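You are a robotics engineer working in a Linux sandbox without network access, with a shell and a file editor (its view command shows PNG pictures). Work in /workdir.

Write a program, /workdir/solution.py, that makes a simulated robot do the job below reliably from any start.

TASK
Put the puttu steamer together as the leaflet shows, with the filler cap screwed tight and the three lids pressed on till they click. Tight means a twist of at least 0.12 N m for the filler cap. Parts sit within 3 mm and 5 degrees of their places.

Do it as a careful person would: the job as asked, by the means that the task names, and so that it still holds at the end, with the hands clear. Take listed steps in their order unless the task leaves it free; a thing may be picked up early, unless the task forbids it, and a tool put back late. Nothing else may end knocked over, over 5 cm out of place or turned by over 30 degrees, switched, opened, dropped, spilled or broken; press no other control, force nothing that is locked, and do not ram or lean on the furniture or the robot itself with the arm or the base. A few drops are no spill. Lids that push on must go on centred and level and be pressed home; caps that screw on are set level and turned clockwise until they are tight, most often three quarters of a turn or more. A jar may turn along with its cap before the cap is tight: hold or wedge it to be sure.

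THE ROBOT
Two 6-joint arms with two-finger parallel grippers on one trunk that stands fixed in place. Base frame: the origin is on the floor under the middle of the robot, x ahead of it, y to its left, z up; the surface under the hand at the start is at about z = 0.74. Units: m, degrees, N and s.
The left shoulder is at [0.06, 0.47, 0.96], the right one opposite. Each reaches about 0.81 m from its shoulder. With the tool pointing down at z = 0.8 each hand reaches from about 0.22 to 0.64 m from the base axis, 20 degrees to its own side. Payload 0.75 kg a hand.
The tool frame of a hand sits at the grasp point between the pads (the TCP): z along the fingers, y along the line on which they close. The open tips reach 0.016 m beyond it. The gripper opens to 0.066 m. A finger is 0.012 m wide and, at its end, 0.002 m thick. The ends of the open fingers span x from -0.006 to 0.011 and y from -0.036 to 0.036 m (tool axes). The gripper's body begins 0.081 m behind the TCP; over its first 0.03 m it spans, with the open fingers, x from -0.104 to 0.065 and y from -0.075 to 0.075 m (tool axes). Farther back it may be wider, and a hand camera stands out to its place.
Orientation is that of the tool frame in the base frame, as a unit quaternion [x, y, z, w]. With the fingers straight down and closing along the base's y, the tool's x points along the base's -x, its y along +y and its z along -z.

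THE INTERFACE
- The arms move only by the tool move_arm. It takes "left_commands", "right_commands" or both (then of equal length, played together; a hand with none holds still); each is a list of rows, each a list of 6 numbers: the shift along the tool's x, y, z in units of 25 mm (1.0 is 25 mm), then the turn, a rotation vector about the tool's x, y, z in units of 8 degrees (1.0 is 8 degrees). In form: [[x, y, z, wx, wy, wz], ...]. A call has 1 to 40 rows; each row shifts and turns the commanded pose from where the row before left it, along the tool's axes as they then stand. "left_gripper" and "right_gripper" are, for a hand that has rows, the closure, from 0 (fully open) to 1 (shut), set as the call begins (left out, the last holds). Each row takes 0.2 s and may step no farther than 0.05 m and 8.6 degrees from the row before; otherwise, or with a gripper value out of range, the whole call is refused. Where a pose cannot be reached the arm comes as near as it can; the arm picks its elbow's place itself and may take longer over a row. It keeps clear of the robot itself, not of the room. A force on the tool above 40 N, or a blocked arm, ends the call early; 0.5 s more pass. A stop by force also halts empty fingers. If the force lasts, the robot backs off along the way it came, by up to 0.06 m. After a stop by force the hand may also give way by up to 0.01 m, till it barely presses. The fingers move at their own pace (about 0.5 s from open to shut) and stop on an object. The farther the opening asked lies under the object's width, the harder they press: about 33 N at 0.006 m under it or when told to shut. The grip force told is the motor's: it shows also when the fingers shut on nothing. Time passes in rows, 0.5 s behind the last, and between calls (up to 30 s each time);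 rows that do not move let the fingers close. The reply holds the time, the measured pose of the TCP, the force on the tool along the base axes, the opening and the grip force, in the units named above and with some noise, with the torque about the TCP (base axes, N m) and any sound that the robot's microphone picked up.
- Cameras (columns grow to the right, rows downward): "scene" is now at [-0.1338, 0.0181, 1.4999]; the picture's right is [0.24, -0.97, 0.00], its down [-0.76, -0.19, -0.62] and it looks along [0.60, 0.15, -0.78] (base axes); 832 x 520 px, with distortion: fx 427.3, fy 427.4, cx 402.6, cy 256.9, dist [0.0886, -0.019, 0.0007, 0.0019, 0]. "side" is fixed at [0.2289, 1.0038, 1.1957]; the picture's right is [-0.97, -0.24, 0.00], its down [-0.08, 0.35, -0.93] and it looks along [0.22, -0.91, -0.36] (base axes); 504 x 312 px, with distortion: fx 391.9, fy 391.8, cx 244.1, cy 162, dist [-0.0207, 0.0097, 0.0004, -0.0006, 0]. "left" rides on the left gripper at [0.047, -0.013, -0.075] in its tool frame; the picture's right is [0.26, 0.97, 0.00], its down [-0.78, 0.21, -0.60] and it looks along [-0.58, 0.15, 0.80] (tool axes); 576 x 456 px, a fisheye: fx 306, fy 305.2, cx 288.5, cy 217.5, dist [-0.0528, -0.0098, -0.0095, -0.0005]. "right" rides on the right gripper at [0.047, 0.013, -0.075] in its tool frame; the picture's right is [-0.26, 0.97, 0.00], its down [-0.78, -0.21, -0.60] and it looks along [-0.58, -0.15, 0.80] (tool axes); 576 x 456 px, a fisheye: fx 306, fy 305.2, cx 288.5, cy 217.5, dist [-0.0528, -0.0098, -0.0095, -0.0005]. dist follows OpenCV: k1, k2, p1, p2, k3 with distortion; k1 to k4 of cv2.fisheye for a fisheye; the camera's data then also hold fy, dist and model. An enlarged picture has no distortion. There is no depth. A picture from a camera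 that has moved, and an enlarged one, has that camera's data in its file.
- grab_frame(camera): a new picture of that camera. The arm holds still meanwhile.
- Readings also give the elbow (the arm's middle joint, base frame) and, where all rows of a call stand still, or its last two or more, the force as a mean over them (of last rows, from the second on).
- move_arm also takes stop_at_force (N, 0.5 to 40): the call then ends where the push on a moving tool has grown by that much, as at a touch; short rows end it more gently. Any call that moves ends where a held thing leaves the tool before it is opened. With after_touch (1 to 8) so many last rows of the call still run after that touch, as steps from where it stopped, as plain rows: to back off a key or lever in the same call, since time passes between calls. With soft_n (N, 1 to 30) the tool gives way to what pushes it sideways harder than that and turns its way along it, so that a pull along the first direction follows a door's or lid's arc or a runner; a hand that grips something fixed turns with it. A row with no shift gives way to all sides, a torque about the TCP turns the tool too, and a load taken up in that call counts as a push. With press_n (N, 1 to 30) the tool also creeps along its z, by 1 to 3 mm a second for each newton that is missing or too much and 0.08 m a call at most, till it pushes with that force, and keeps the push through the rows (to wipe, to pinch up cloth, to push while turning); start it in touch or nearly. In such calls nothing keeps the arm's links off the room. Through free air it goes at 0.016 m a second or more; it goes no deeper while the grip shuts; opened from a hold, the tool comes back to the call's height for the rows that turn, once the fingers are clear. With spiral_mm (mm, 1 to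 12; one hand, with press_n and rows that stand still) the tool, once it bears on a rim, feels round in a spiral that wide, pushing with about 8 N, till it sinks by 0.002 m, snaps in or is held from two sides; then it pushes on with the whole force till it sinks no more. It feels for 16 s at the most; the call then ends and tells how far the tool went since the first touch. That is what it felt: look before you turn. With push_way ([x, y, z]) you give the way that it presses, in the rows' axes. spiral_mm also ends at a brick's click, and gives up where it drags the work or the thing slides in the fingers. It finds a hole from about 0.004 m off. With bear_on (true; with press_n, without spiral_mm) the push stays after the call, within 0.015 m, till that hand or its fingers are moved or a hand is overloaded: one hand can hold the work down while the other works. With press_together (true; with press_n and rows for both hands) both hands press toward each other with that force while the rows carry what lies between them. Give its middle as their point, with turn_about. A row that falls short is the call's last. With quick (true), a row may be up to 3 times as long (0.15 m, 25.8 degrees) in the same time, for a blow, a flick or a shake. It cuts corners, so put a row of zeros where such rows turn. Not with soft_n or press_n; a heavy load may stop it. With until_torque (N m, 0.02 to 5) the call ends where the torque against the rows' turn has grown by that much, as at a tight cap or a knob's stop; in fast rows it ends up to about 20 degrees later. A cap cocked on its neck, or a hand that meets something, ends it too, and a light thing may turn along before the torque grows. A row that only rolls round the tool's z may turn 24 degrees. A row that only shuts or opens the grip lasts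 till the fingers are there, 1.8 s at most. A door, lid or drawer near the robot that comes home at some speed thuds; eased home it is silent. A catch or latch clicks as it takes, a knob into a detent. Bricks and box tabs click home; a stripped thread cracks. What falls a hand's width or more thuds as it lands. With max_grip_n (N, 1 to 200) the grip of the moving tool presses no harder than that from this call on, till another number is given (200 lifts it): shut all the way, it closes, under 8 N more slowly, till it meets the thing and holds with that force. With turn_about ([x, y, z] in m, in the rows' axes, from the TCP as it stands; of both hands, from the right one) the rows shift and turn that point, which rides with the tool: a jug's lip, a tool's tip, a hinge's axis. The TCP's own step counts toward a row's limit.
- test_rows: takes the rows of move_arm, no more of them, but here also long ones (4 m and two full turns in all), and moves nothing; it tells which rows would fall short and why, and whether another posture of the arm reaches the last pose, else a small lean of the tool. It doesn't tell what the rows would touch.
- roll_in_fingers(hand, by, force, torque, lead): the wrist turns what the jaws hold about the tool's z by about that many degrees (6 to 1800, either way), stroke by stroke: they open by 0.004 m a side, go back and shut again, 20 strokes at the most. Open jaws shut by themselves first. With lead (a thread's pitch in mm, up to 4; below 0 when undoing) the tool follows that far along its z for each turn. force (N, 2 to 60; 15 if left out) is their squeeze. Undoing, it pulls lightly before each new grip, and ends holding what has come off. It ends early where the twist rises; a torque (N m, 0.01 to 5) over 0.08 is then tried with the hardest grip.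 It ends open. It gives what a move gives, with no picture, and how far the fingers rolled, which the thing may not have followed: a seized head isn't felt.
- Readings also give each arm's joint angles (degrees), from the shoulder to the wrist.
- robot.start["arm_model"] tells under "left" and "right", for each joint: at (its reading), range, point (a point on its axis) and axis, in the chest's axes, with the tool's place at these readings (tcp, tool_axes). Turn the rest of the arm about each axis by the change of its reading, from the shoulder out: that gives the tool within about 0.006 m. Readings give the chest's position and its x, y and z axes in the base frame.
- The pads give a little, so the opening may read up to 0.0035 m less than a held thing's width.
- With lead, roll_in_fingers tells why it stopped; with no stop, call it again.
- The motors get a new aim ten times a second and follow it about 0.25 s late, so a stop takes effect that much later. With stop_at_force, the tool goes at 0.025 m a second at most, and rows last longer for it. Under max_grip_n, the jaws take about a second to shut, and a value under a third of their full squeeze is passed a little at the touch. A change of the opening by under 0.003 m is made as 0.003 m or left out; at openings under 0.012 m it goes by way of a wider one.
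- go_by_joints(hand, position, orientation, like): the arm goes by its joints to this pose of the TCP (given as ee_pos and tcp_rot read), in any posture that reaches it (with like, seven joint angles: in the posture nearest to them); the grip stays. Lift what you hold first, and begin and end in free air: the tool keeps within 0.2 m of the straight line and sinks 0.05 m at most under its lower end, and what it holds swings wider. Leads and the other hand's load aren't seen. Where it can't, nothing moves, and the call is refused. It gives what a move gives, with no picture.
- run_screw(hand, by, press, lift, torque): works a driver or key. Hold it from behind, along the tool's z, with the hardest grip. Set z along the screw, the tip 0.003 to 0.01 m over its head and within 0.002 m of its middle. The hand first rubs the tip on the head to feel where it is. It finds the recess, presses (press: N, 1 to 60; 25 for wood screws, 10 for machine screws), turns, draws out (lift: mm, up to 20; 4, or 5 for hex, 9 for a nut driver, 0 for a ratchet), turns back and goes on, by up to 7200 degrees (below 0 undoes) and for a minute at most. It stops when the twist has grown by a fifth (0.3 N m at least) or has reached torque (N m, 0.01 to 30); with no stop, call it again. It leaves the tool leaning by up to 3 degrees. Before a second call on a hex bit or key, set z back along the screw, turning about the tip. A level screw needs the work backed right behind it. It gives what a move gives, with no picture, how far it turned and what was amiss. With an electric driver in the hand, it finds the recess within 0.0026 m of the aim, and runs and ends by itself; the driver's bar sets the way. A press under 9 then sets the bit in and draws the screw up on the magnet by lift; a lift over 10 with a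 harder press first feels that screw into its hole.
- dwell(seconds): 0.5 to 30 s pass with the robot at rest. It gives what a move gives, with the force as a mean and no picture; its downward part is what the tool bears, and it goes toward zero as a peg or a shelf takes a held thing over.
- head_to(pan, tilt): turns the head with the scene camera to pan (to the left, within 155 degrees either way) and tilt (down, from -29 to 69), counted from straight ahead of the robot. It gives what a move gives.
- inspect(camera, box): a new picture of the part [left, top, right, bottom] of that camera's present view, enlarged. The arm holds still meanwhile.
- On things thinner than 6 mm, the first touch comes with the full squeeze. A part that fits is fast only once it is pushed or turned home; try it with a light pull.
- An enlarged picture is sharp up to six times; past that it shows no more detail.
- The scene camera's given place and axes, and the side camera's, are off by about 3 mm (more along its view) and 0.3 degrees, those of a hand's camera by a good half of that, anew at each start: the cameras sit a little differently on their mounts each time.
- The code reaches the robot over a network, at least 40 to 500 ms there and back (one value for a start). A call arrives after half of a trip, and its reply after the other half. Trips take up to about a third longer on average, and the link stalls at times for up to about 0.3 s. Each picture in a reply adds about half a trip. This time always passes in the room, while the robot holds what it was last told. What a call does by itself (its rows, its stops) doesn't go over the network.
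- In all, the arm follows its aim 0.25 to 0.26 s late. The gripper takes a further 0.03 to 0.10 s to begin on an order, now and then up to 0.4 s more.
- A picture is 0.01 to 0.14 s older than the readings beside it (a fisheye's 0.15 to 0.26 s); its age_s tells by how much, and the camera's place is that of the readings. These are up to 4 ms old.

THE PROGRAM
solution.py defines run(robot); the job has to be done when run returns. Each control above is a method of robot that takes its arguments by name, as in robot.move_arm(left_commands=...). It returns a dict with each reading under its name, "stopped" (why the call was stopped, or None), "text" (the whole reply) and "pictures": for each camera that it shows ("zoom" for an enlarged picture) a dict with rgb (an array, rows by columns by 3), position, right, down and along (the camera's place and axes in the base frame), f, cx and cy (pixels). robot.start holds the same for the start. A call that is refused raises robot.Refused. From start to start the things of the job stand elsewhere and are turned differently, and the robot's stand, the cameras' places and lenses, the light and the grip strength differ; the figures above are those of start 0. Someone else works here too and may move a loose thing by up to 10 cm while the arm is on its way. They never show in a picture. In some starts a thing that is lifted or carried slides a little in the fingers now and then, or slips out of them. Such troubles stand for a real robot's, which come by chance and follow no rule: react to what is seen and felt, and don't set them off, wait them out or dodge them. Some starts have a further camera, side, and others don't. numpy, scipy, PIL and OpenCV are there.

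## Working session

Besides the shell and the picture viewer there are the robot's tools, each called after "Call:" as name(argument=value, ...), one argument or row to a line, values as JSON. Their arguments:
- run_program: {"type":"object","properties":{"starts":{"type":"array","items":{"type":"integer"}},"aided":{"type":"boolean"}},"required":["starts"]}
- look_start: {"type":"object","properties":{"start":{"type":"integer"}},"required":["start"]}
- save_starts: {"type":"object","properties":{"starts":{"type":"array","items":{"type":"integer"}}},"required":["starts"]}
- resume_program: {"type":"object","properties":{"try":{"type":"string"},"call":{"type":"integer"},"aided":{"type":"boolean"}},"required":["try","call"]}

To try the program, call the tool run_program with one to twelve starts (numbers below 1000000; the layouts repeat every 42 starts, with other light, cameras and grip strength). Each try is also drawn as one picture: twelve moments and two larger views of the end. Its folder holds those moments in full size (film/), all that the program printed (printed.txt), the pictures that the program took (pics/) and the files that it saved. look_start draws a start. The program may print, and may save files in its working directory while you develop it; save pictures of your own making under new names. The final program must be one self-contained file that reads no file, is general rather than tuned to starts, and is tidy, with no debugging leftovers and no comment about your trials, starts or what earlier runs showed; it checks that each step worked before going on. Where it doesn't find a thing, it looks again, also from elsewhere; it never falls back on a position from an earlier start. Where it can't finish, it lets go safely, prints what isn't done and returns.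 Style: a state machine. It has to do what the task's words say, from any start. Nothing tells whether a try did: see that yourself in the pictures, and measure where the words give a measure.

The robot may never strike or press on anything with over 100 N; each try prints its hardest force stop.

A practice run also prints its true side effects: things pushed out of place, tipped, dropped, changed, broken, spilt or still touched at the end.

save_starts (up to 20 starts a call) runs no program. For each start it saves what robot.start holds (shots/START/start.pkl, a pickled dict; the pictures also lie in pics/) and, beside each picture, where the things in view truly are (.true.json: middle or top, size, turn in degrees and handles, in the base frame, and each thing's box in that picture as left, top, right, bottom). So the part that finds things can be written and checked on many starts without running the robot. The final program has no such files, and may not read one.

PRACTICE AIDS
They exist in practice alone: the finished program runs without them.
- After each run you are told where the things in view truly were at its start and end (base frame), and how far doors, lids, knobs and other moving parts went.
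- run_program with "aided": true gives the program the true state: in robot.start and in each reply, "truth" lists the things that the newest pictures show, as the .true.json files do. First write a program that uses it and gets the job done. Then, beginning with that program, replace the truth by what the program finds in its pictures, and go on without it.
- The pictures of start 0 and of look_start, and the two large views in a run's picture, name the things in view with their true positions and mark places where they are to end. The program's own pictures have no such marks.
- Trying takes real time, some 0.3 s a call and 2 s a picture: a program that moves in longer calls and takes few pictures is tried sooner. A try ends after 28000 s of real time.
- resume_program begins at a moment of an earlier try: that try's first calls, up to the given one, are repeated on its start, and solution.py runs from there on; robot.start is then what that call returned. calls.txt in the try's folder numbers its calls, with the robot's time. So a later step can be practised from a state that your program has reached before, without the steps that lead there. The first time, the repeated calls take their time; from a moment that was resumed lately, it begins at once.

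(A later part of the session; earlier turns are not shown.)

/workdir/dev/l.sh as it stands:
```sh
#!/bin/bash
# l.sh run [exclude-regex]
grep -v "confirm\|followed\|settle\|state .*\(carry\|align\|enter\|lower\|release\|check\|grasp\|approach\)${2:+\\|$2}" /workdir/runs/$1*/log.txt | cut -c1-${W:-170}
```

Call:
run_program(
  starts=[1,43,44,47,48,49,50,51,52,53],
)

```text
start 1: the program ran to its end; ended at 1032 s after 539 calls; force stops 0; side effects: none; picture: runs/039_start1/film.png
truly, at the start (base frame, m): puttu pot middle [0.492, 0.178, 0.794], turned 90.0 degrees; nozzle plate middle [0.498, 0.393, 0.774], turned 87.0 degrees; sealing ring middle [0.324, 0.481, 0.755], turned 113.0 degrees; puttu tube middle [0.611, 0.023, 0.827], turned 82.0 degrees; coir sleeve middle [0.457, 0.018, 0.777], turned 90.0 degrees; stemmed sieve middle [0.523, 0.554, 0.814], turned 96.0 degrees; sealing ring middle [0.344, 0.378, 0.755], turned 90.0 degrees; puttu tube middle [0.599, -0.062, 0.827], turned 90.0 degrees; coir sleeve middle [0.469, -0.056, 0.777], turned 87.0 degrees; stemmed sieve middle [0.454, 0.526, 0.814], turned 118.0 degrees; sealing ring middle [0.315, 0.29, 0.755], turned 8.0 degrees; puttu tube middle [0.578, -0.227, 0.827], turned -154.0 degrees; coir sleeve middle [0.415, -0.209, 0.777], turned -39.0 degrees; stemmed sieve middle [0.384, 0.564, 0.814], turned -169.0 degrees; filler cap middle [0.303, 0.165, 0.759], turned -95.0 degrees; tube lid middle [0.352, 0.018, 0.765], turned 90.0 degrees
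truly, at the end (base frame, m): puttu pot middle [0.492, 0.178, 0.794], turned 90.0 degrees; nozzle plate middle [0.492, 0.178, 0.852], turned 56.0 degrees; sealing ring middle [0.318, 0.49, 0.755], turned 110.0 degrees; puttu tube middle [0.488, 0.126, 0.915], turned 89.0 degrees; coir sleeve middle [0.457, 0.018, 0.777], turned 90.0 degrees; stemmed sieve middle [0.538, 0.201, 0.922], turned -157.0 degrees; sealing ring middle [0.344, 0.378, 0.755], turned 90.0 degrees; puttu tube middle [0.538, 0.202, 0.915], turned -124.0 degrees; coir sleeve middle [0.469, -0.056, 0.777], turned 87.0 degrees; stemmed sieve middle [0.488, 0.125, 0.922], turned -69.0 degrees; sealing ring middle [0.315, 0.29, 0.755], turned 8.0 degrees; puttu tube middle [0.449, 0.206, 0.915], turned -68.0 degrees; coir sleeve middle [0.415, -0.209, 0.777], turned -39.0 degrees; stemmed sieve middle [0.448, 0.205, 0.922], turned 123.0 degrees; filler cap middle [0.303, 0.165, 0.759], turned -95.0 degrees; tube lid middle [0.352, 0.018, 0.765], turned 90.0 degrees
carry: dropped on purpose
enter: the sieve doesn't go in
carry: dropped on purpose
check: the sieve doesn't sit in its place
choose: no way to bring a sieve to its place
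carry: the left arm was stopped: stopped in row 9 (left hand): the held thing left the tool; the commanded pose is now the measured one
choose: no sieve is to be seen
choose: no sieve is to be seen
choose: no sieve is to be seen
The steamer is put together.
todo [] 0 wall 2095

start 43: the program ran to its end; ended at 1010 s after 555 calls; force stops 0; side effects: none; picture: runs/039_start43/film.png
truly, at the start (base frame, m): puttu pot middle [0.492, 0.178, 0.794], turned 90.0 degrees; nozzle plate middle [0.498, 0.393, 0.774], turned 87.0 degrees; sealing ring middle [0.324, 0.481, 0.755], turned 113.0 degrees; puttu tube middle [0.611, 0.023, 0.827], turned 82.0 degrees; coir sleeve middle [0.457, 0.018, 0.777], turned 90.0 degrees; stemmed sieve middle [0.523, 0.554, 0.814], turned 96.0 degrees; sealing ring middle [0.344, 0.378, 0.755], turned 90.0 degrees; puttu tube middle [0.599, -0.062, 0.827], turned 90.0 degrees; coir sleeve middle [0.469, -0.056, 0.777], turned 87.0 degrees; stemmed sieve middle [0.454, 0.526, 0.814], turned 118.0 degrees; sealing ring middle [0.315, 0.29, 0.755], turned 8.0 degrees; puttu tube middle [0.578, -0.227, 0.827], turned -154.0 degrees; coir sleeve middle [0.415, -0.209, 0.777], turned -39.0 degrees; stemmed sieve middle [0.384, 0.564, 0.814], turned -169.0 degrees; filler cap middle [0.303, 0.165, 0.759], turned -95.0 degrees; tube lid middle [0.352, 0.018, 0.765], turned 90.0 degrees
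truly, at the end (base frame, m): puttu pot middle [0.493, 0.176, 0.794], turned 88.0 degrees; nozzle plate middle [0.493, 0.174, 0.852], turned 49.0 degrees; sealing ring middle [0.48, 0.22, 0.858], turned 46.0 degrees; puttu tube middle [0.611, 0.023, 0.827], turned 82.0 degrees; coir sleeve middle [0.457, 0.018, 0.777], turned 90.0 degrees; stemmed sieve middle [0.523, 0.554, 0.814], turned 96.0 degrees; sealing ring middle [0.51, 0.232, 0.854], turned 88.0 degrees; puttu tube middle [0.599, -0.062, 0.827], turned 90.0 degrees; coir sleeve middle [0.469, -0.056, 0.777], turned 87.0 degrees; stemmed sieve middle [0.454, 0.526, 0.814], turned 118.0 degrees; sealing ring middle [0.542, 0.192, 0.85], turned -119.0 degrees; puttu tube middle [0.578, -0.227, 0.827], turned -154.0 degrees; coir sleeve middle [0.415, -0.209, 0.777], turned -39.0 degrees; stemmed sieve middle [0.384, 0.564, 0.814], turned -169.0 degrees; filler cap middle [0.493, 0.174, 0.873], turned 1.0 degrees; tube lid middle [0.352, 0.018, 0.765], turned 90.0 degrees
align: dropped on purpose
check: the ring is not seen in its place
carry: the left arm was stopped: stopped in row 9 (left hand): the held thing left the tool; the commanded pose is now the measured one
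check: the ring is not seen in its place
carry: the left arm was stopped: stopped in row 5 (left hand): the held thing left the tool; the commanded pose is now the measured one
check: the ring is not seen in its place
check: the ring doesn't sit in its place
check: the ring doesn't sit in its place
check: the ring doesn't sit in its place
check: the ring doesn't sit in its place
check: the ring doesn't sit in its place
check: the ring doesn't sit in its place
check: the ring doesn't sit in its place
Not done: ring 1, ring 2, ring 3
todo [('ring', 0)] 3 wall 2124

start 44: the program ran to its end; ended at 589 s after 323 calls; force stops 0; side effects: none; picture: runs/039_start44/film.png
truly, at the start (base frame, m): puttu pot middle [0.492, 0.178, 0.794], turned 90.0 degrees; nozzle plate middle [0.517, 0.396, 0.774], turned -75.0 degrees; sealing ring middle [0.313, 0.452, 0.755], turned 91.0 degrees; puttu tube middle [0.567, 0.018, 0.827], turned 90.0 degrees; coir sleeve middle [0.484, -0.011, 0.777], turned -148.0 degrees; stemmed sieve middle [0.576, 0.586, 0.814], turned -129.0 degrees; sealing ring middle [0.344, 0.378, 0.755], turned 90.0 degrees; puttu tube middle [0.65, -0.084, 0.815], turned -102.0 degrees; coir sleeve middle [0.331, 0.109, 0.777], turned -61.0 degrees; stemmed sieve middle [0.319, 0.523, 0.814], turned 155.0 degrees; sealing ring middle [0.344, 0.288, 0.755], turned 90.0 degrees; puttu tube middle [0.537, -0.216, 0.827], turned 76.0 degrees; coir sleeve middle [0.452, -0.105, 0.777], turned -170.0 degrees; stemmed sieve middle [0.5, 0.574, 0.814], turned 175.0 degrees; filler cap middle [0.305, 0.188, 0.759], turned -98.0 degrees; tube lid middle [0.374, 0.002, 0.765], turned 19.0 degrees
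truly, at the end (base frame, m): puttu pot middle [0.492, 0.178, 0.794], turned 90.0 degrees; nozzle plate middle [0.493, 0.178, 0.852], turned -72.0 degrees; sealing ring middle [0.313, 0.452, 0.755], turned 91.0 degrees; puttu tube middle [0.543, 0.194, 0.915], turned 108.0 degrees; coir sleeve middle [0.484, -0.011, 0.777], turned -148.0 degrees; stemmed sieve middle [0.455, 0.213, 0.922], turned -81.0 degrees; sealing ring middle [0.344, 0.378, 0.755], turned 90.0 degrees; puttu tube middle [0.482, 0.127, 0.915], turned -164.0 degrees; coir sleeve middle [0.331, 0.109, 0.777], turned -61.0 degrees; stemmed sieve middle [0.544, 0.193, 0.922], turned 23.0 degrees; sealing ring middle [0.344, 0.288, 0.755], turned 90.0 degrees; puttu tube middle [0.455, 0.213, 0.915], turned 133.0 degrees; coir sleeve middle [0.452, -0.105, 0.777], turned -170.0 degrees; stemmed sieve middle [0.483, 0.126, 0.922], turned -87.0 degrees; filler cap middle [0.305, 0.188, 0.759], turned -98.0 degrees; tube lid middle [0.374, 0.002, 0.765], turned 19.0 degrees
carry: dropped on purpose
check: the sieve doesn't sit in its place
choose: no way to bring a sieve to its place
carry: dropped on purpose
check: the sieve doesn't sit in its place
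choose: no way to bring a sieve to its place
carry: dropped on purpose
check: the sieve doesn't sit in its place
choose: no way to bring a sieve to its place
The steamer is put together.
todo [] 0 wall 1306

start 47: the program ran to its end; ended at 644 s after 355 calls; force stops 0; side effects: none; picture: runs/039_start47/film.png
truly, at the start (base frame, m): puttu pot middle [0.487, 0.11, 0.794], turned 92.0 degrees; nozzle plate middle [0.505, 0.328, 0.774], turned -73.0 degrees; sealing ring middle [0.383, 0.506, 0.755], turned -11.0 degrees; puttu tube middle [0.621, -0.053, 0.827], turned 5.0 degrees; coir sleeve middle [0.491, -0.057, 0.777], turned -43.0 degrees; stemmed sieve middle [0.55, 0.487, 0.814], turned 92.0 degrees; sealing ring middle [0.332, 0.305, 0.755], turned 92.0 degrees; puttu tube middle [0.562, -0.152, 0.827], turned 47.0 degrees; coir sleeve middle [0.449, -0.154, 0.777], turned -20.0 degrees; stemmed sieve middle [0.334, 0.393, 0.814], turned 179.0 degrees; sealing ring middle [0.299, 0.229, 0.755], turned 174.0 degrees; puttu tube middle [0.548, -0.263, 0.827], turned 48.0 degrees; coir sleeve middle [0.463, -0.241, 0.777], turned 92.0 degrees; stemmed sieve middle [0.309, 0.498, 0.814], turned 171.0 degrees; filler cap middle [0.362, 0.112, 0.759], turned 65.0 degrees; tube lid middle [0.318, -0.007, 0.765], turned -135.0 degrees
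truly, at the end (base frame, m): puttu pot middle [0.487, 0.11, 0.794], turned 92.0 degrees; nozzle plate middle [0.487, 0.109, 0.852], turned -78.0 degrees; sealing ring middle [0.383, 0.506, 0.755], turned -11.0 degrees; puttu tube middle [0.539, 0.119, 0.915], turned 46.0 degrees; coir sleeve middle [0.491, -0.057, 0.777], turned -43.0 degrees; stemmed sieve middle [0.454, 0.148, 0.922], turned -47.0 degrees; sealing ring middle [0.332, 0.305, 0.755], turned 92.0 degrees; puttu tube middle [0.471, 0.061, 0.915], turned 79.0 degrees; coir sleeve middle [0.449, -0.154, 0.777], turned -20.0 degrees; stemmed sieve middle [0.537, 0.12, 0.922], turned 31.0 degrees; sealing ring middle [0.299, 0.229, 0.755], turned 174.0 degrees; puttu tube middle [0.453, 0.147, 0.915], turned 99.0 degrees; coir sleeve middle [0.463, -0.241, 0.777], turned 92.0 degrees; stemmed sieve middle [0.472, 0.06, 0.922], turned -88.0 degrees; filler cap middle [0.362, 0.112, 0.759], turned 65.0 degrees; tube lid middle [0.318, -0.007, 0.765], turned -135.0 degrees
carry: dropped on purpose
check: the sieve doesn't sit in its place
choose: no way to bring a sieve to its place
carry: dropped on purpose
check: the sieve doesn't sit in its place
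choose: no way to bring a sieve to its place
carry: dropped on purpose
check: the sieve doesn't sit in its place
choose: no way to bring a sieve to its place
The steamer is put together.
todo [] 0 wall 1418

start 48: the program ran to its end; ended at 829 s after 514 calls; force stops 0; side effects: none; picture: runs/039_start48/film.png
truly, at the start (base frame, m): puttu pot middle [0.542, 0.228, 0.794], turned 90.0 degrees; nozzle plate middle [0.567, 0.446, 0.774], turned -75.0 degrees; sealing ring middle [0.392, 0.503, 0.755], turned 78.0 degrees; puttu tube middle [0.617, 0.068, 0.827], turned 90.0 degrees; coir sleeve middle [0.507, 0.068, 0.777], turned 90.0 degrees; stemmed sieve middle [0.617, 0.603, 0.814], turned 90.0 degrees; sealing ring middle [0.394, 0.428, 0.755], turned 90.0 degrees; puttu tube middle [0.619, -0.008, 0.827], turned 169.0 degrees; coir sleeve middle [0.507, -0.027, 0.777], turned 90.0 degrees; stemmed sieve middle [0.495, 0.613, 0.814], turned -79.0 degrees; sealing ring middle [0.375, 0.277, 0.755], turned 8.0 degrees; puttu tube middle [0.613, -0.145, 0.827], turned 110.0 degrees; coir sleeve middle [0.506, -0.181, 0.777], turned 138.0 degrees; stemmed sieve middle [0.41, 0.618, 0.814], turned -66.0 degrees; filler cap middle [0.402, 0.193, 0.759], turned 123.0 degrees; tube lid middle [0.396, 0.094, 0.765], turned 132.0 degrees
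truly, at the end (base frame, m): puttu pot middle [0.54, 0.229, 0.794], turned 89.0 degrees; nozzle plate middle [0.54, 0.23, 0.852], turned -69.0 degrees; sealing ring middle [0.59, 0.25, 0.843], turned -1.0 degrees; puttu tube middle [0.617, 0.068, 0.827], turned 90.0 degrees; coir sleeve middle [0.507, 0.068, 0.777], turned 90.0 degrees; stemmed sieve middle [0.617, 0.603, 0.814], turned 90.0 degrees; sealing ring middle [0.578, 0.199, 0.848], turned 56.0 degrees; puttu tube middle [0.619, -0.008, 0.827], turned 169.0 degrees; coir sleeve middle [0.507, -0.027, 0.777], turned 90.0 degrees; stemmed sieve middle [0.495, 0.613, 0.814], turned -79.0 degrees; sealing ring middle [0.532, 0.178, 0.848], turned 21.0 degrees; puttu tube middle [0.613, -0.145, 0.827], turned 110.0 degrees; coir sleeve middle [0.506, -0.181, 0.777], turned 138.0 degrees; stemmed sieve middle [0.41, 0.618, 0.814], turned -66.0 degrees; filler cap middle [0.54, 0.23, 0.873], turned -161.0 degrees; tube lid middle [0.396, 0.094, 0.765], turned 132.0 degrees
align: dropped on purpose
grasp: the fingers closed to 0 mm on the ring
align: dropped on purpose
carry: the left arm was stopped: stopped in row 12 (left hand): the held thing left the tool; the commanded pose is now the measured one
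check: the ring doesn't sit in its place
check: the ring doesn't sit in its place
check: the ring doesn't sit in its place
check: the ring doesn't sit in its place
check: the ring doesn't sit in its place
check: the ring doesn't sit in its place
check: the ring doesn't sit in its place
check: the ring doesn't sit in its place
Not done: ring 3
todo [('ring', 2)] 1 wall 1889

start 49: the program ran to its end; ended at 771 s after 369 calls; force stops 0; side effects: none; picture: runs/039_start49/film.png
truly, at the start (base frame, m): puttu pot middle [0.492, 0.178, 0.794], turned 90.0 degrees; nozzle plate middle [0.517, 0.396, 0.774], turned -75.0 degrees; sealing ring middle [0.336, 0.561, 0.755], turned 159.0 degrees; puttu tube middle [0.62, 0.012, 0.827], turned -66.0 degrees; coir sleeve middle [0.457, 0.018, 0.777], turned 90.0 degrees; stemmed sieve middle [0.604, 0.539, 0.814], turned -5.0 degrees; sealing ring middle [0.313, 0.426, 0.755], turned -151.0 degrees; puttu tube middle [0.567, -0.077, 0.827], turned 90.0 degrees; coir sleeve middle [0.457, -0.077, 0.777], turned 90.0 degrees; stemmed sieve middle [0.487, 0.553, 0.814], turned 90.0 degrees; sealing ring middle [0.334, 0.254, 0.755], turned 111.0 degrees; puttu tube middle [0.588, -0.221, 0.827], turned -122.0 degrees; coir sleeve middle [0.457, -0.172, 0.777], turned 90.0 degrees; stemmed sieve middle [0.407, 0.553, 0.814], turned 90.0 degrees; filler cap middle [0.363, 0.171, 0.759], turned -143.0 degrees; tube lid middle [0.339, 0.08, 0.765], turned -108.0 degrees
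truly, at the end (base frame, m): puttu pot middle [0.492, 0.178, 0.794], turned 90.0 degrees; nozzle plate middle [0.492, 0.178, 0.852], turned -71.0 degrees; sealing ring middle [0.336, 0.561, 0.755], turned 159.0 degrees; puttu tube middle [0.54, 0.195, 0.915], turned -45.0 degrees; coir sleeve middle [0.457, 0.018, 0.777], turned 90.0 degrees; stemmed sieve middle [0.454, 0.212, 0.922], turned -97.0 degrees; sealing ring middle [0.313, 0.426, 0.755], turned -151.0 degrees; puttu tube middle [0.483, 0.127, 0.915], turned 128.0 degrees; coir sleeve middle [0.457, -0.077, 0.777], turned 90.0 degrees; stemmed sieve middle [0.482, 0.127, 0.922], turned 168.0 degrees; sealing ring middle [0.334, 0.254, 0.755], turned 111.0 degrees; puttu tube middle [0.454, 0.213, 0.915], turned -74.0 degrees; coir sleeve middle [0.457, -0.172, 0.777], turned 90.0 degrees; stemmed sieve middle [0.539, 0.196, 0.922], turned -84.0 degrees; filler cap middle [0.363, 0.171, 0.759], turned -143.0 degrees; tube lid middle [0.339, 0.08, 0.765], turned -108.0 degrees
carry: dropped on purpose
lower: the sieve doesn't go down
lower: the sieve sticks
check: the sieve doesn't sit in its place
choose: no way to bring a sieve to its place
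check: the sieve doesn't sit in its place
choose: no way to bring a sieve to its place
carry: dropped on purpose
check: the sieve doesn't sit in its place
choose: no way to bring a sieve to its place
carry: dropped on purpose
check: the sieve doesn't sit in its place
choose: no way to bring a sieve to its place
The steamer is put together.
todo [] 0 wall 1638

start 50: the program ran to its end; ended at 534 s after 294 calls; force stops 0; side effects: none; picture: runs/039_start50/film.png
truly, at the start (base frame, m): puttu pot middle [0.542, 0.228, 0.794], turned 90.0 degrees; nozzle plate middle [0.548, 0.44, 0.774], turned -169.0 degrees; sealing ring middle [0.394, 0.518, 0.755], turned 90.0 degrees; puttu tube middle [0.617, 0.068, 0.827], turned 90.0 degrees; coir sleeve middle [0.483, 0.087, 0.777], turned -4.0 degrees; stemmed sieve middle [0.617, 0.603, 0.814], turned 90.0 degrees; sealing ring middle [0.394, 0.428, 0.755], turned 90.0 degrees; puttu tube middle [0.578, -0.007, 0.827], turned 91.0 degrees; coir sleeve middle [0.507, -0.027, 0.777], turned 90.0 degrees; stemmed sieve middle [0.537, 0.603, 0.814], turned 90.0 degrees; sealing ring middle [0.4, 0.296, 0.755], turned -93.0 degrees; puttu tube middle [0.652, -0.163, 0.827], turned -57.0 degrees; coir sleeve middle [0.501, -0.15, 0.777], turned -146.0 degrees; stemmed sieve middle [0.417, 0.593, 0.814], turned -139.0 degrees; filler cap middle [0.343, 0.154, 0.759], turned 62.0 degrees; tube lid middle [0.372, 0.074, 0.765], turned 101.0 degrees
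truly, at the end (base frame, m): puttu pot middle [0.54, 0.227, 0.794], turned 88.0 degrees; nozzle plate middle [0.538, 0.229, 0.852], turned 167.0 degrees; sealing ring middle [0.527, 0.179, 0.843], turned 100.0 degrees; puttu tube middle [0.617, 0.068, 0.827], turned 90.0 degrees; coir sleeve middle [0.483, 0.087, 0.777], turned -4.0 degrees; stemmed sieve middle [0.617, 0.603, 0.814], turned 90.0 degrees; sealing ring middle [0.588, 0.243, 0.843], turned -3.0 degrees; puttu tube middle [0.578, -0.007, 0.827], turned 91.0 degrees; coir sleeve middle [0.507, -0.027, 0.777], turned 90.0 degrees; stemmed sieve middle [0.537, 0.603, 0.814], turned 90.0 degrees; sealing ring middle [0.501, 0.264, 0.843], turned -102.0 degrees; puttu tube middle [0.652, -0.163, 0.827], turned -57.0 degrees; coir sleeve middle [0.501, -0.15, 0.777], turned -146.0 degrees; stemmed sieve middle [0.417, 0.593, 0.814], turned -139.0 degrees; filler cap middle [0.538, 0.229, 0.873], turned 168.0 degrees; tube lid middle [0.372, 0.074, 0.765], turned 101.0 degrees
align: dropped on purpose
align: dropped on purpose
approach: the ring is not where it was
align: dropped on purpose
The steamer is put together.
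todo [] 0 wall 1328

start 51: the program ran to its end; ended at 1198 s after 681 calls; force stops 0; side effects: none; picture: runs/039_start51/film.png
truly, at the start (base frame, m): puttu pot middle [0.493, 0.181, 0.794], turned 90.0 degrees; nozzle plate middle [0.518, 0.399, 0.774], turned -75.0 degrees; sealing ring middle [0.327, 0.502, 0.755], turned 130.0 degrees; puttu tube middle [0.568, 0.021, 0.827], turned 90.0 degrees; coir sleeve middle [0.458, 0.021, 0.777], turned 90.0 degrees; stemmed sieve middle [0.588, 0.577, 0.814], turned -142.0 degrees; sealing ring middle [0.345, 0.381, 0.755], turned 90.0 degrees; puttu tube middle [0.59, -0.073, 0.827], turned -77.0 degrees; coir sleeve middle [0.348, 0.157, 0.777], turned -175.0 degrees; stemmed sieve middle [0.489, 0.556, 0.814], turned 90.0 degrees; sealing ring middle [0.345, 0.291, 0.755], turned 90.0 degrees; puttu tube middle [0.589, -0.194, 0.827], turned 179.0 degrees; coir sleeve middle [0.433, -0.214, 0.777], turned -83.0 degrees; stemmed sieve middle [0.314, 0.587, 0.814], turned -122.0 degrees; filler cap middle [0.296, 0.093, 0.759], turned -36.0 degrees; tube lid middle [0.473, -0.091, 0.765], turned -126.0 degrees
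truly, at the end (base frame, m): puttu pot middle [0.49, 0.178, 0.794], turned 87.0 degrees; nozzle plate middle [0.489, 0.177, 0.852], turned -79.0 degrees; sealing ring middle [0.54, 0.188, 0.843], turned -37.0 degrees; puttu tube middle [0.568, 0.021, 0.827], turned 90.0 degrees; coir sleeve middle [0.458, 0.021, 0.777], turned 90.0 degrees; stemmed sieve middle [0.588, 0.577, 0.814], turned -142.0 degrees; sealing ring middle [0.472, 0.129, 0.843], turned 83.0 degrees; puttu tube middle [0.59, -0.073, 0.827], turned -77.0 degrees; coir sleeve middle [0.348, 0.157, 0.777], turned -175.0 degrees; stemmed sieve middle [0.489, 0.556, 0.814], turned 90.0 degrees; sealing ring middle [0.456, 0.182, 0.867], turned 74.0 degrees; puttu tube middle [0.589, -0.194, 0.827], turned 179.0 degrees; coir sleeve middle [0.433, -0.214, 0.777], turned -83.0 degrees; stemmed sieve middle [0.314, 0.587, 0.814], turned -122.0 degrees; filler cap middle [0.489, 0.177, 0.873], turned 125.0 degrees; tube lid middle [0.473, -0.091, 0.765], turned -126.0 degrees
align: dropped on purpose
check: the ring is not seen in its place
check: the ring doesn't sit in its place
align: dropped on purpose
check: the ring is not seen in its place
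align: dropped on purpose
choose: no ring is to be seen
choose: no ring is to be seen
choose: no ring is to be seen
choose: no ring is to be seen
choose: no ring is to be seen
choose: no ring is to be seen
choose: no ring is to be seen
choose: no ring is to be seen
choose: no ring is to be seen
Not done: ring 3
todo [('ring', 2)] 1 wall 2457

start 52: the program ran to its end; ended at 1268 s after 675 calls; force stops 0; side effects: none; picture: runs/039_start52/film.png
truly, at the start (base frame, m): puttu pot middle [0.493, 0.067, 0.794], turned 91.0 degrees; nozzle plate middle [0.515, 0.285, 0.774], turned -74.0 degrees; sealing ring middle [0.341, 0.355, 0.755], turned 91.0 degrees; puttu tube middle [0.548, -0.095, 0.827], turned 16.0 degrees; coir sleeve middle [0.46, -0.093, 0.777], turned 91.0 degrees; stemmed sieve middle [0.587, 0.439, 0.814], turned 99.0 degrees; sealing ring middle [0.342, 0.265, 0.755], turned 91.0 degrees; puttu tube middle [0.607, -0.174, 0.827], turned -176.0 degrees; coir sleeve middle [0.519, -0.197, 0.777], turned -4.0 degrees; stemmed sieve middle [0.482, 0.442, 0.814], turned 91.0 degrees; sealing ring middle [0.343, 0.175, 0.755], turned 91.0 degrees; puttu tube middle [0.552, -0.283, 0.827], turned -98.0 degrees; coir sleeve middle [0.456, -0.32, 0.777], turned 10.0 degrees; stemmed sieve middle [0.32, 0.427, 0.814], turned -130.0 degrees; filler cap middle [0.339, 0.02, 0.759], turned -56.0 degrees; tube lid middle [0.347, -0.105, 0.765], turned 148.0 degrees
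truly, at the end (base frame, m): puttu pot middle [0.468, 0.091, 0.794], turned 89.0 degrees; nozzle plate middle [0.467, 0.092, 0.852], turned -85.0 degrees; sealing ring middle [0.525, 0.106, 0.857], turned 13.0 degrees; puttu tube middle [0.386, 0.298, 0.827], turned -4.0 degrees; coir sleeve middle [0.537, 0.311, 0.777], turned 170.0 degrees; stemmed sieve middle [0.586, 0.44, 0.814], turned 99.0 degrees; sealing ring middle [0.532, 0.088, 0.864], turned -144.0 degrees; puttu tube middle [0.607, -0.174, 0.827], turned -176.0 degrees; coir sleeve middle [0.519, -0.197, 0.777], turned -4.0 degrees; stemmed sieve middle [0.482, 0.442, 0.814], turned 91.0 degrees; sealing ring middle [0.526, 0.074, 0.864], turned 64.0 degrees; puttu tube middle [0.552, -0.283, 0.827], turned -98.0 degrees; coir sleeve middle [0.456, -0.32, 0.777], turned 10.0 degrees; stemmed sieve middle [0.32, 0.428, 0.814], turned -130.0 degrees; filler cap middle [0.467, 0.092, 0.873], turned 168.0 degrees; tube lid middle [0.347, -0.105, 0.765], turned 148.0 degrees
approach: the plate is not where it was
align: dropped on purpose
check: the ring is not seen in its place
check: the ring doesn't sit in its place
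check: the ring is not seen in its place
check: the ring is not seen in its place
choose: no way to bring a ring to its place
choose: no way to bring a ring to its place
choose: no way to bring a ring to its place
choose: no way to bring a ring to its place
choose: no way to bring a ring to its place
Not done: ring 1, ring 2, ring 3
todo [('ring', 0)] 3 wall 2407

start 53: the program ran to its end; ended at 605 s after 300 calls; force stops 0; side effects: none; picture: runs/039_start53/film.png
truly, at the start (base frame, m): puttu pot middle [0.492, 0.178, 0.794], turned 90.0 degrees; nozzle plate middle [0.514, 0.412, 0.774], turned 171.0 degrees; sealing ring middle [0.327, 0.429, 0.755], turned 59.0 degrees; puttu tube middle [0.567, 0.018, 0.827], turned 90.0 degrees; coir sleeve middle [0.457, 0.018, 0.777], turned 90.0 degrees; stemmed sieve middle [0.59, 0.573, 0.814], turned -58.0 degrees; sealing ring middle [0.322, 0.291, 0.755], turned -14.0 degrees; puttu tube middle [0.608, -0.064, 0.827], turned 23.0 degrees; coir sleeve middle [0.479, -0.082, 0.777], turned 86.0 degrees; stemmed sieve middle [0.472, 0.573, 0.814], turned -31.0 degrees; sealing ring middle [0.339, 0.106, 0.755], turned -91.0 degrees; puttu tube middle [0.602, -0.16, 0.827], turned -51.0 degrees; coir sleeve middle [0.436, -0.186, 0.777], turned -11.0 degrees; stemmed sieve middle [0.376, 0.587, 0.814], turned 74.0 degrees; filler cap middle [0.321, 0.208, 0.759], turned -159.0 degrees; tube lid middle [0.352, 0.018, 0.765], turned 90.0 degrees
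truly, at the end (base frame, m): puttu pot middle [0.492, 0.178, 0.794], turned 90.0 degrees; nozzle plate middle [0.493, 0.177, 0.852], turned 168.0 degrees; sealing ring middle [0.327, 0.429, 0.755], turned 59.0 degrees; puttu tube middle [0.542, 0.192, 0.915], turned 98.0 degrees; coir sleeve middle [0.457, 0.018, 0.777], turned 90.0 degrees; stemmed sieve middle [0.456, 0.21, 0.922], turned -110.0 degrees; sealing ring middle [0.322, 0.291, 0.755], turned -14.0 degrees; puttu tube middle [0.482, 0.126, 0.915], turned 71.0 degrees; coir sleeve middle [0.479, -0.082, 0.777], turned 86.0 degrees; stemmed sieve middle [0.482, 0.127, 0.922], turned 167.0 degrees; sealing ring middle [0.339, 0.106, 0.755], turned -91.0 degrees; puttu tube middle [0.455, 0.211, 0.915], turned -3.0 degrees; coir sleeve middle [0.436, -0.186, 0.777], turned -12.0 degrees; stemmed sieve middle [0.541, 0.191, 0.922], turned 172.0 degrees; filler cap middle [0.321, 0.208, 0.759], turned -159.0 degrees; tube lid middle [0.352, 0.018, 0.765], turned 90.0 degrees
carry: dropped on purpose
check: the sieve doesn't sit in its place
choose: no way to bring a sieve to its place
carry: dropped on purpose
carry: no free way for the left arm
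check: the sieve doesn't sit in its place
choose: no way to bring a sieve to its place
The steamer is put together.
todo [] 0 wall 1379
```

```bash
cd /workdir; W=200 dev/l.sh 039_start44 "lower \|enter \|hook \|plans\|way " | sed -n '/DROP/,$p' | head -70
```

```text
 162  297.5 DROP [423.75 384.7  786.56]
 162  297.5 TROUBLE dropped on purpose
 162  297.5 state recover [('sieve', 0)] left cpu 31 wall 588
 165  301.9 state review [('sieve', 0)] left cpu 31 wall 601
 168  305.6 look True 0 0.96/844 plate 0.98/139 u 0.7 low:
 174  305.6 state resume [('sieve', 0)] left cpu 34 wall 634
 174  305.6 state choose [('sieve', 0)] left cpu 34 wall 634
 177  314.0 pose sieve 0.8708 82
 177  314.0 look True 0 0.92/563 sieve 0.89/82 u 2.0 low:
 179  319.6 grasp sieve 0.0099 [ 0.31  1.16  0.27 -0.08 -0.05 -0.03]
 185  334.4 look True 0 0.87/344 sieve 0.85/56 tube 0.83/6 | 0.96/579 sieve 0.97/112 tube 0.94/151 u 3.1 low:
 185  334.4 seen [ -0.28   1.45 164.77] 0.5555 [ 0.26 -1.53 -0.58  0.54  0.06  0.3 ]
 195  355.3 look True 0 0.80/798 tube 0.78/49 | 0.96/769 tube 0.95/237 u 2.0 low:
 195  355.3 pose sieve 0.7654 76
 195  355.3 pose sieve 0.8836 96
 195  355.3 pose sieve 0.6642 112
 195  355.3 pose sieve 0.5951 118
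 195  355.3 pose sieve 0.5781 119
 195  355.3 pose sieve 0.5261 124
 195  355.3 pose sieve 0.5432 126
 195  355.3 pose sieve 0.4856 133
 195  355.3 pose sieve 0.5237 135
 195  355.3 pose sieve 0.4876 141
 195  355.3 pose sieve 0.5677 140
 195  355.3 pose sieve 0.5396 125
 195  355.3 pose sieve 0.4574 120
 195  355.3 pose sieve 0.4972 115
 195  355.3 pose sieve 0.4857 107
 195  355.3 pose sieve 0.3969 110
 195  355.3 pose sieve 0.4437 115
 195  355.3 pose sieve 0.3791 115
 195  355.3 pose sieve 0.37 116
 195  355.3 pose sieve 0.3776 113
 195  355.3 pose sieve 0.4343 124
 195  355.3 pose sieve 0.4105 124
 195  355.3 pose sieve 0.3606 128
 195  355.3 pose sieve 0.2376 169
 195  355.3 pose sieve 0.2603 168
 195  355.3 pose sieve 0.2522 167
 195  355.3 pose sieve 0.4859 258
 195  355.3 pose sieve 0.3619 222
 195  355.3 look True 0 0.84/826 sieve 0.90/60 tube 0.76/49 | 0.96/804 sieve 0.87/36 tube 0.95/237 u 1.4 low:
 195  355.3 CHECK sieve [ 0.82 -0.94  5.84] 0.1628
 195  355.3 state look_again [('sieve', 0)] left cpu 40 wall 749
 199  363.5 look True 0 0.87/506 tube 0.85/186 | 0.97/769 tube 0.97/238 u 3.3 low:
 199  363.5 pose sieve 0.7294 75
 199  363.5 pose sieve 0.7224 77
 199  363.5 pose sieve 0.6879 72
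 199  363.5 pose sieve 0.5774 75
 199  363.5 pose sieve 0.2657 107
 199  363.5 pose sieve 0.2516 109
 199  363.5 pose sieve 0.2368 110
 199  363.5 pose sieve 0.2554 110
 199  363.5 pose sieve 0.448 110
 199  363.5 pose sieve 0.3395 105
 199  363.5 pose sieve 0.3787 108
 199  363.5 pose sieve 0.3446 106
 199  363.5 pose sieve 0.331 100
 199  363.5 pose sieve 0.25 105
 199  363.5 pose sieve 0.2797 110
 199  363.5 pose sieve 0.3294 120
 199  363.5 pose sieve 0.4178 123
 199  363.5 pose sieve 0.2781 139
 199  363.5 pose sieve 0.309 137
 199  363.5 pose sieve 0.2893 140
 199  363.5 pose sieve 0.2675 159
 199  363.5 pose sieve 0.268 173
 199  363.5 pose sieve 0.2301 179
 199  363.5 pose sieve 0.1466 191
 199  363.5 pose sieve 0.154 197
```

```bash
cd /workdir; W=170 dev/l.sh 039_start52 "lower \|enter \|hook \|plans\|way \|dip \|pose ring\|fallen 0" | sed -n '/DROP/,$p' | head -90
```

```text
 156  278.2 DROP [538.51 103.65 896.17]
 156  278.2 TROUBLE dropped on purpose
 156  278.2 state recover [('ring', 0)] left cpu 27 wall 762
 163  286.2 look True 0 0.89/1139 plate 0.88/473 | 0.90/1188 plate 0.86/682 u 3.3 low:
 163  286.2 look False 0 0.82/1250 ring 0.32/155 plate 0.88/432 | 0.83/1332 ring 0.40/175 plate 0.85/651 u 3.1 low:ring 0.36/330
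 163  286.2 look False 1 0.84/1262 ring 0.34/150 plate 0.88/457 | 0.82/1331 ring 0.36/171 plate 0.85/652 u 2.9 low:ring 0.35/321
 163  286.2 look False 3 0.91/1252 ring 0.83/154 plate 0.92/447 | 0.84/1393 ring 0.52/211 plate 0.86/671 u 3.2 low:
 163  286.2 state look_again [('ring', 0)] left cpu 35 wall 787
 167  299.4 look True 0 0.90/836 plate 0.86/473 | 0.91/1137 plate 0.85/632 u 2.5 low:
 167  299.4 look False 0 0.83/974 ring 0.51/173 plate 0.87/441 | 0.86/1266 ring 0.47/150 plate 0.84/610 u 4.4 low:ring 0.49/323
 167  299.4 look False 1 0.84/978 ring 0.54/173 plate 0.87/445 | 0.85/1267 ring 0.44/150 plate 0.84/611 u 3.2 low:ring 0.50/323
 167  299.4 look False 3 0.86/983 ring 0.63/174 plate 0.88/442 | 0.86/1257 ring 0.49/146 plate 0.85/604 u 2.4 low:ring 0.57/320
 167  299.4 state look_again [('ring', 0)] left cpu 43 wall 820
 171  310.9 look True 0 0.88/757 plate 0.86/381 | 0.90/1189 plate 0.85/682 u 2.3 low:
 171  310.9 look False 0 0.83/875 ring 0.47/174 plate 0.90/334 | 0.83/1356 ring 0.46/197 plate 0.85/654 u 3.6 low:ring 0.47/371
 171  310.9 look False 1 0.83/875 ring 0.47/174 plate 0.91/335 | 0.84/1362 ring 0.49/200 plate 0.85/657 u 2.7 low:ring 0.48/374
 171  310.9 look False 3 0.83/879 ring 0.47/174 plate 0.91/339 | 0.83/1358 ring 0.45/197 plate 0.85/656 u 1.4 low:ring 0.46/371
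 171  310.9 TROUBLE the ring is not seen in its place
 171  310.9 state recover [('ring', 0)] left cpu 51 wall 854
 173  323.7 state review [('ring', 0)] left cpu 51 wall 872
 176  328.4 look True 0 0.83/1310 plate 0.83/683 u 0.6 low:ring 0.26/120
 183  328.4 look False 0 0.81/1193 ring 0.28/122 u 0.6 low:ring 0.28/122
 183  328.4 look False 1 0.81/1192 ring 0.27/122 u 0.5 low:ring 0.27/122
 183  328.4 look False 3 0.81/1183 ring 0.24/113 u 0.8 low:ring 0.24/113
 183  328.4 lost ring [0.52 0.1  0.84] 0.4533 148
 185  328.4 fallen! [524.19  95.82 856.3 ] [-0.19  0.57  0.8 ] 0.4403 129
 186  328.4 fallen! [418.51  43.38 873.99] [ 0.05 -0.63  0.77] 0.2539 239
 187  328.4 fallen! [442.02  36.91 860.98] [-0.46 -0.05  0.89] 0.2363 234
 188  328.4 fallen! [712.8  156.72 763.21] [-0.16  0.01  0.99] 0.4311 176
 189  328.4 fallen! [ 299.44 -328.47  763.53] [ 0.35 -0.    0.94] 0.1745 221
 190  328.4 fallen! [288.02 461.43 766.64] [0.25 0.01 0.97] 0.1818 211
 190  328.4 state search [('ring', 0)] left cpu 69 wall 949
 193  354.4 look True 0 0.92/1285 u 0.9 low:
 196  358.6 look True 0 0.84/314 u 1.3 low:
 201  368.6 look True 0 0.88/1155 u 4.0 low:
 204  373.4 look True 0 0.90/562 u 4.3 low:
 209  383.8 look True 0 0.91/1047 u 1.3 low:
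 212  387.8 look True 0 1.00/31 u 0.7 low:
 215  392.5 look True 0 0.88/704 u 2.1 low:
 220  402.6 look True 0 0.93/619 u 2.1 low:
 223  406.7 look True 0 0.91/1414 u 2.4 low:
 228  415.7 look True 0 0.92/782 u 1.7 low:
 233  425.4 look True 0 0.95/462 u 3.2 low:
 238  434.3 look True 0 0.89/696 u 1.8 low:
 241  438.0 look True 0 0.89/142 u 1.3 low:
 246  446.7 look True 0 0.93/744 u 1.1 low:
 251  455.1 look True 0 0.88/840 u 1.6 low:
 256  462.7 look True 0 0.90/915 u 2.4 low:
 259  466.5 look True 0 0.93/274 u 0.9 low:
 264  474.3 look True 0 0.97/236 u 0.2 low:
 267  478.0 look True 0 0.96/84 u 0.7 low:
 272  485.9 look True 0 0.88/991 u 1.5 low:
 277  493.2 look True 0 0.94/161 u 0.8 low:
 277  493.2 state resume [('ring', 0)] left cpu 79 wall 1183
 277  493.2 state choose [('ring', 0)] left cpu 79 wall 1183
 280  499.4 look True 0 0.94/223 ring 0.94/186 u 1.1 low:
 285  509.1 grasp ring 0.0051 [-0.23 -1.59 -0.97 -0.19 -0.41 -0.15]
 290  520.1 look True 0 0.90/859 ring 0.82/164 plate 0.85/295 | 0.90/1269 ring 0.91/198 plate 0.85/673 u 2.2 low:
 290  520.1 look True 1 0.90/859 ring 0.81/164 plate 0.85/295 | 0.90/1269 ring 0.91/198 plate 0.85/673 u 2.1 low:
 290  520.1 look True 3 0.91/859 ring 0.81/164 plate 0.85/295 | 0.90/1269 ring 0.91/198 plate 0.85/673 u 2.3 low:
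 290  520.1 seen [-1.24  0.69 45.49] 1.2858 [-0.08  0.49  0.21 -0.15 -1.44  0.08]
 304  552.7 look True 0 0.80/540 plate 0.73/342 | 0.88/1143 plate 0.82/682 u 1.0 low:
 304  552.7 look True 0 0.88/691 ring 0.90/219 plate 0.84/280 | 0.91/1302 ring 0.96/198 plate 0.86/645 u 6.9 low:
 304  552.7 CHECK ring [ 0.91 -2.58 25.17] 9.6147
 304  552.7 TROUBLE the ring doesn't sit in its place
 304  552.7 state tamp [('ring', 0)] left cpu 87 wall 1338
 307  557.9 look True 0 0.89/907 ring 0.89/212 plate 0.78/252 u 1.3 low:
 309  564.7 tamp 24.0657 [2.76 1.61 0.83] [-1.7  2.  -2.4]
 313  569.5 look True 0 0.85/501 plate 0.77/276 | 0.89/1127 plate 0.84/689 u 2.0 low:
 313  569.5 look False 0 0.76/641 ring 0.49/214 plate 0.85/208 | 0.83/1293 ring 0.45/185 plate 0.85/669 u 2.6 low:ring 0.47/399
 313  569.5 look False 1 0.76/640 ring 0.50/213 plate 0.84/208 | 0.82/1291 ring 0.44/184 plate 0.85/668 u 1.9 low:ring 0.47/397
 313  569.5 look False 3 0.74/644 ring 0.42/214 plate 0.86/215 | 0.81/1307 ring 0.37/206 plate 0.86/663 u 1.4 low:ring 0.40/420
 313  569.5 state look_again [('ring', 0)] left cpu 96 wall 1385
 317  581.0 look True 0 0.87/757 plate 0.84/383 | 0.90/1147 plate 0.85/682 u 1.2 low:
 317  581.0 look False 0 0.82/893 ring 0.56/175 plate 0.88/355 | 0.84/1320 ring 0.47/188 plate 0.86/669 u 2.0 low:ring 0.51/363
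 317  581.0 look False 1 0.83/891 ring 0.58/175 plate 0.88/355 | 0.84/1319 ring 0.46/187 plate 0.87/669 u 1.5 low:ring 0.52/362
 317  581.0 look False 3 0.82/894 ring 0.54/178 plate 0.88/354 | 0.84/1319 ring 0.44/187 plate 0.87/669 u 1.3 low:ring 0.49/365
 317  581.0 state look_again [('ring', 0)] left cpu 103 wall 1406
 321  592.3 look True 0 0.87/892 plate 0.81/456 | 0.91/1039 plate 0.86/580 u 1.7 low:
 321  592.3 look False 0 0.82/1023 ring 0.52/162 plate 0.82/428 | 0.89/1117 ring 0.63/70 plate 0.85/588 u 2.7 low:ring 0.55/232
 321  592.3 look False 1 0.82/1026 ring 0.52/162 plate 0.82/430 | 0.89/1119 ring 0.62/71 plate 0.85/588 u 2.3 low:ring 0.55/233
 321  592.3 look False 3 0.83/1031 ring 0.56/161 plate 0.82/432 | 0.89/1118 ring 0.63/70 plate 0.85/588 u 1.8 low:ring 0.58/231
 321  592.3 TROUBLE the ring is not seen in its place
 321  592.3 state recover [('ring', 0)] left cpu 111 wall 1428
 323  603.9 state review [('ring', 0)] left cpu 111 wall 1440
 326  608.7 look True 0 0.82/1268 plate 0.82/683 u 0.9 low:ring 0.31/120
 333  608.7 look False 0 0.80/1191 ring 0.26/120 u 0.7 low:ring 0.26/120
 333  608.7 look False 1 0.81/1194 ring 0.28/121 u 0.6 low:ring 0.28/121
 333  608.7 look False 3 0.83/1199 ring 0.53/119 u 2.1 low:ring 0.53/119
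 333  608.7 lost ring [0.52 0.1  0.84] 0.4901 151
```

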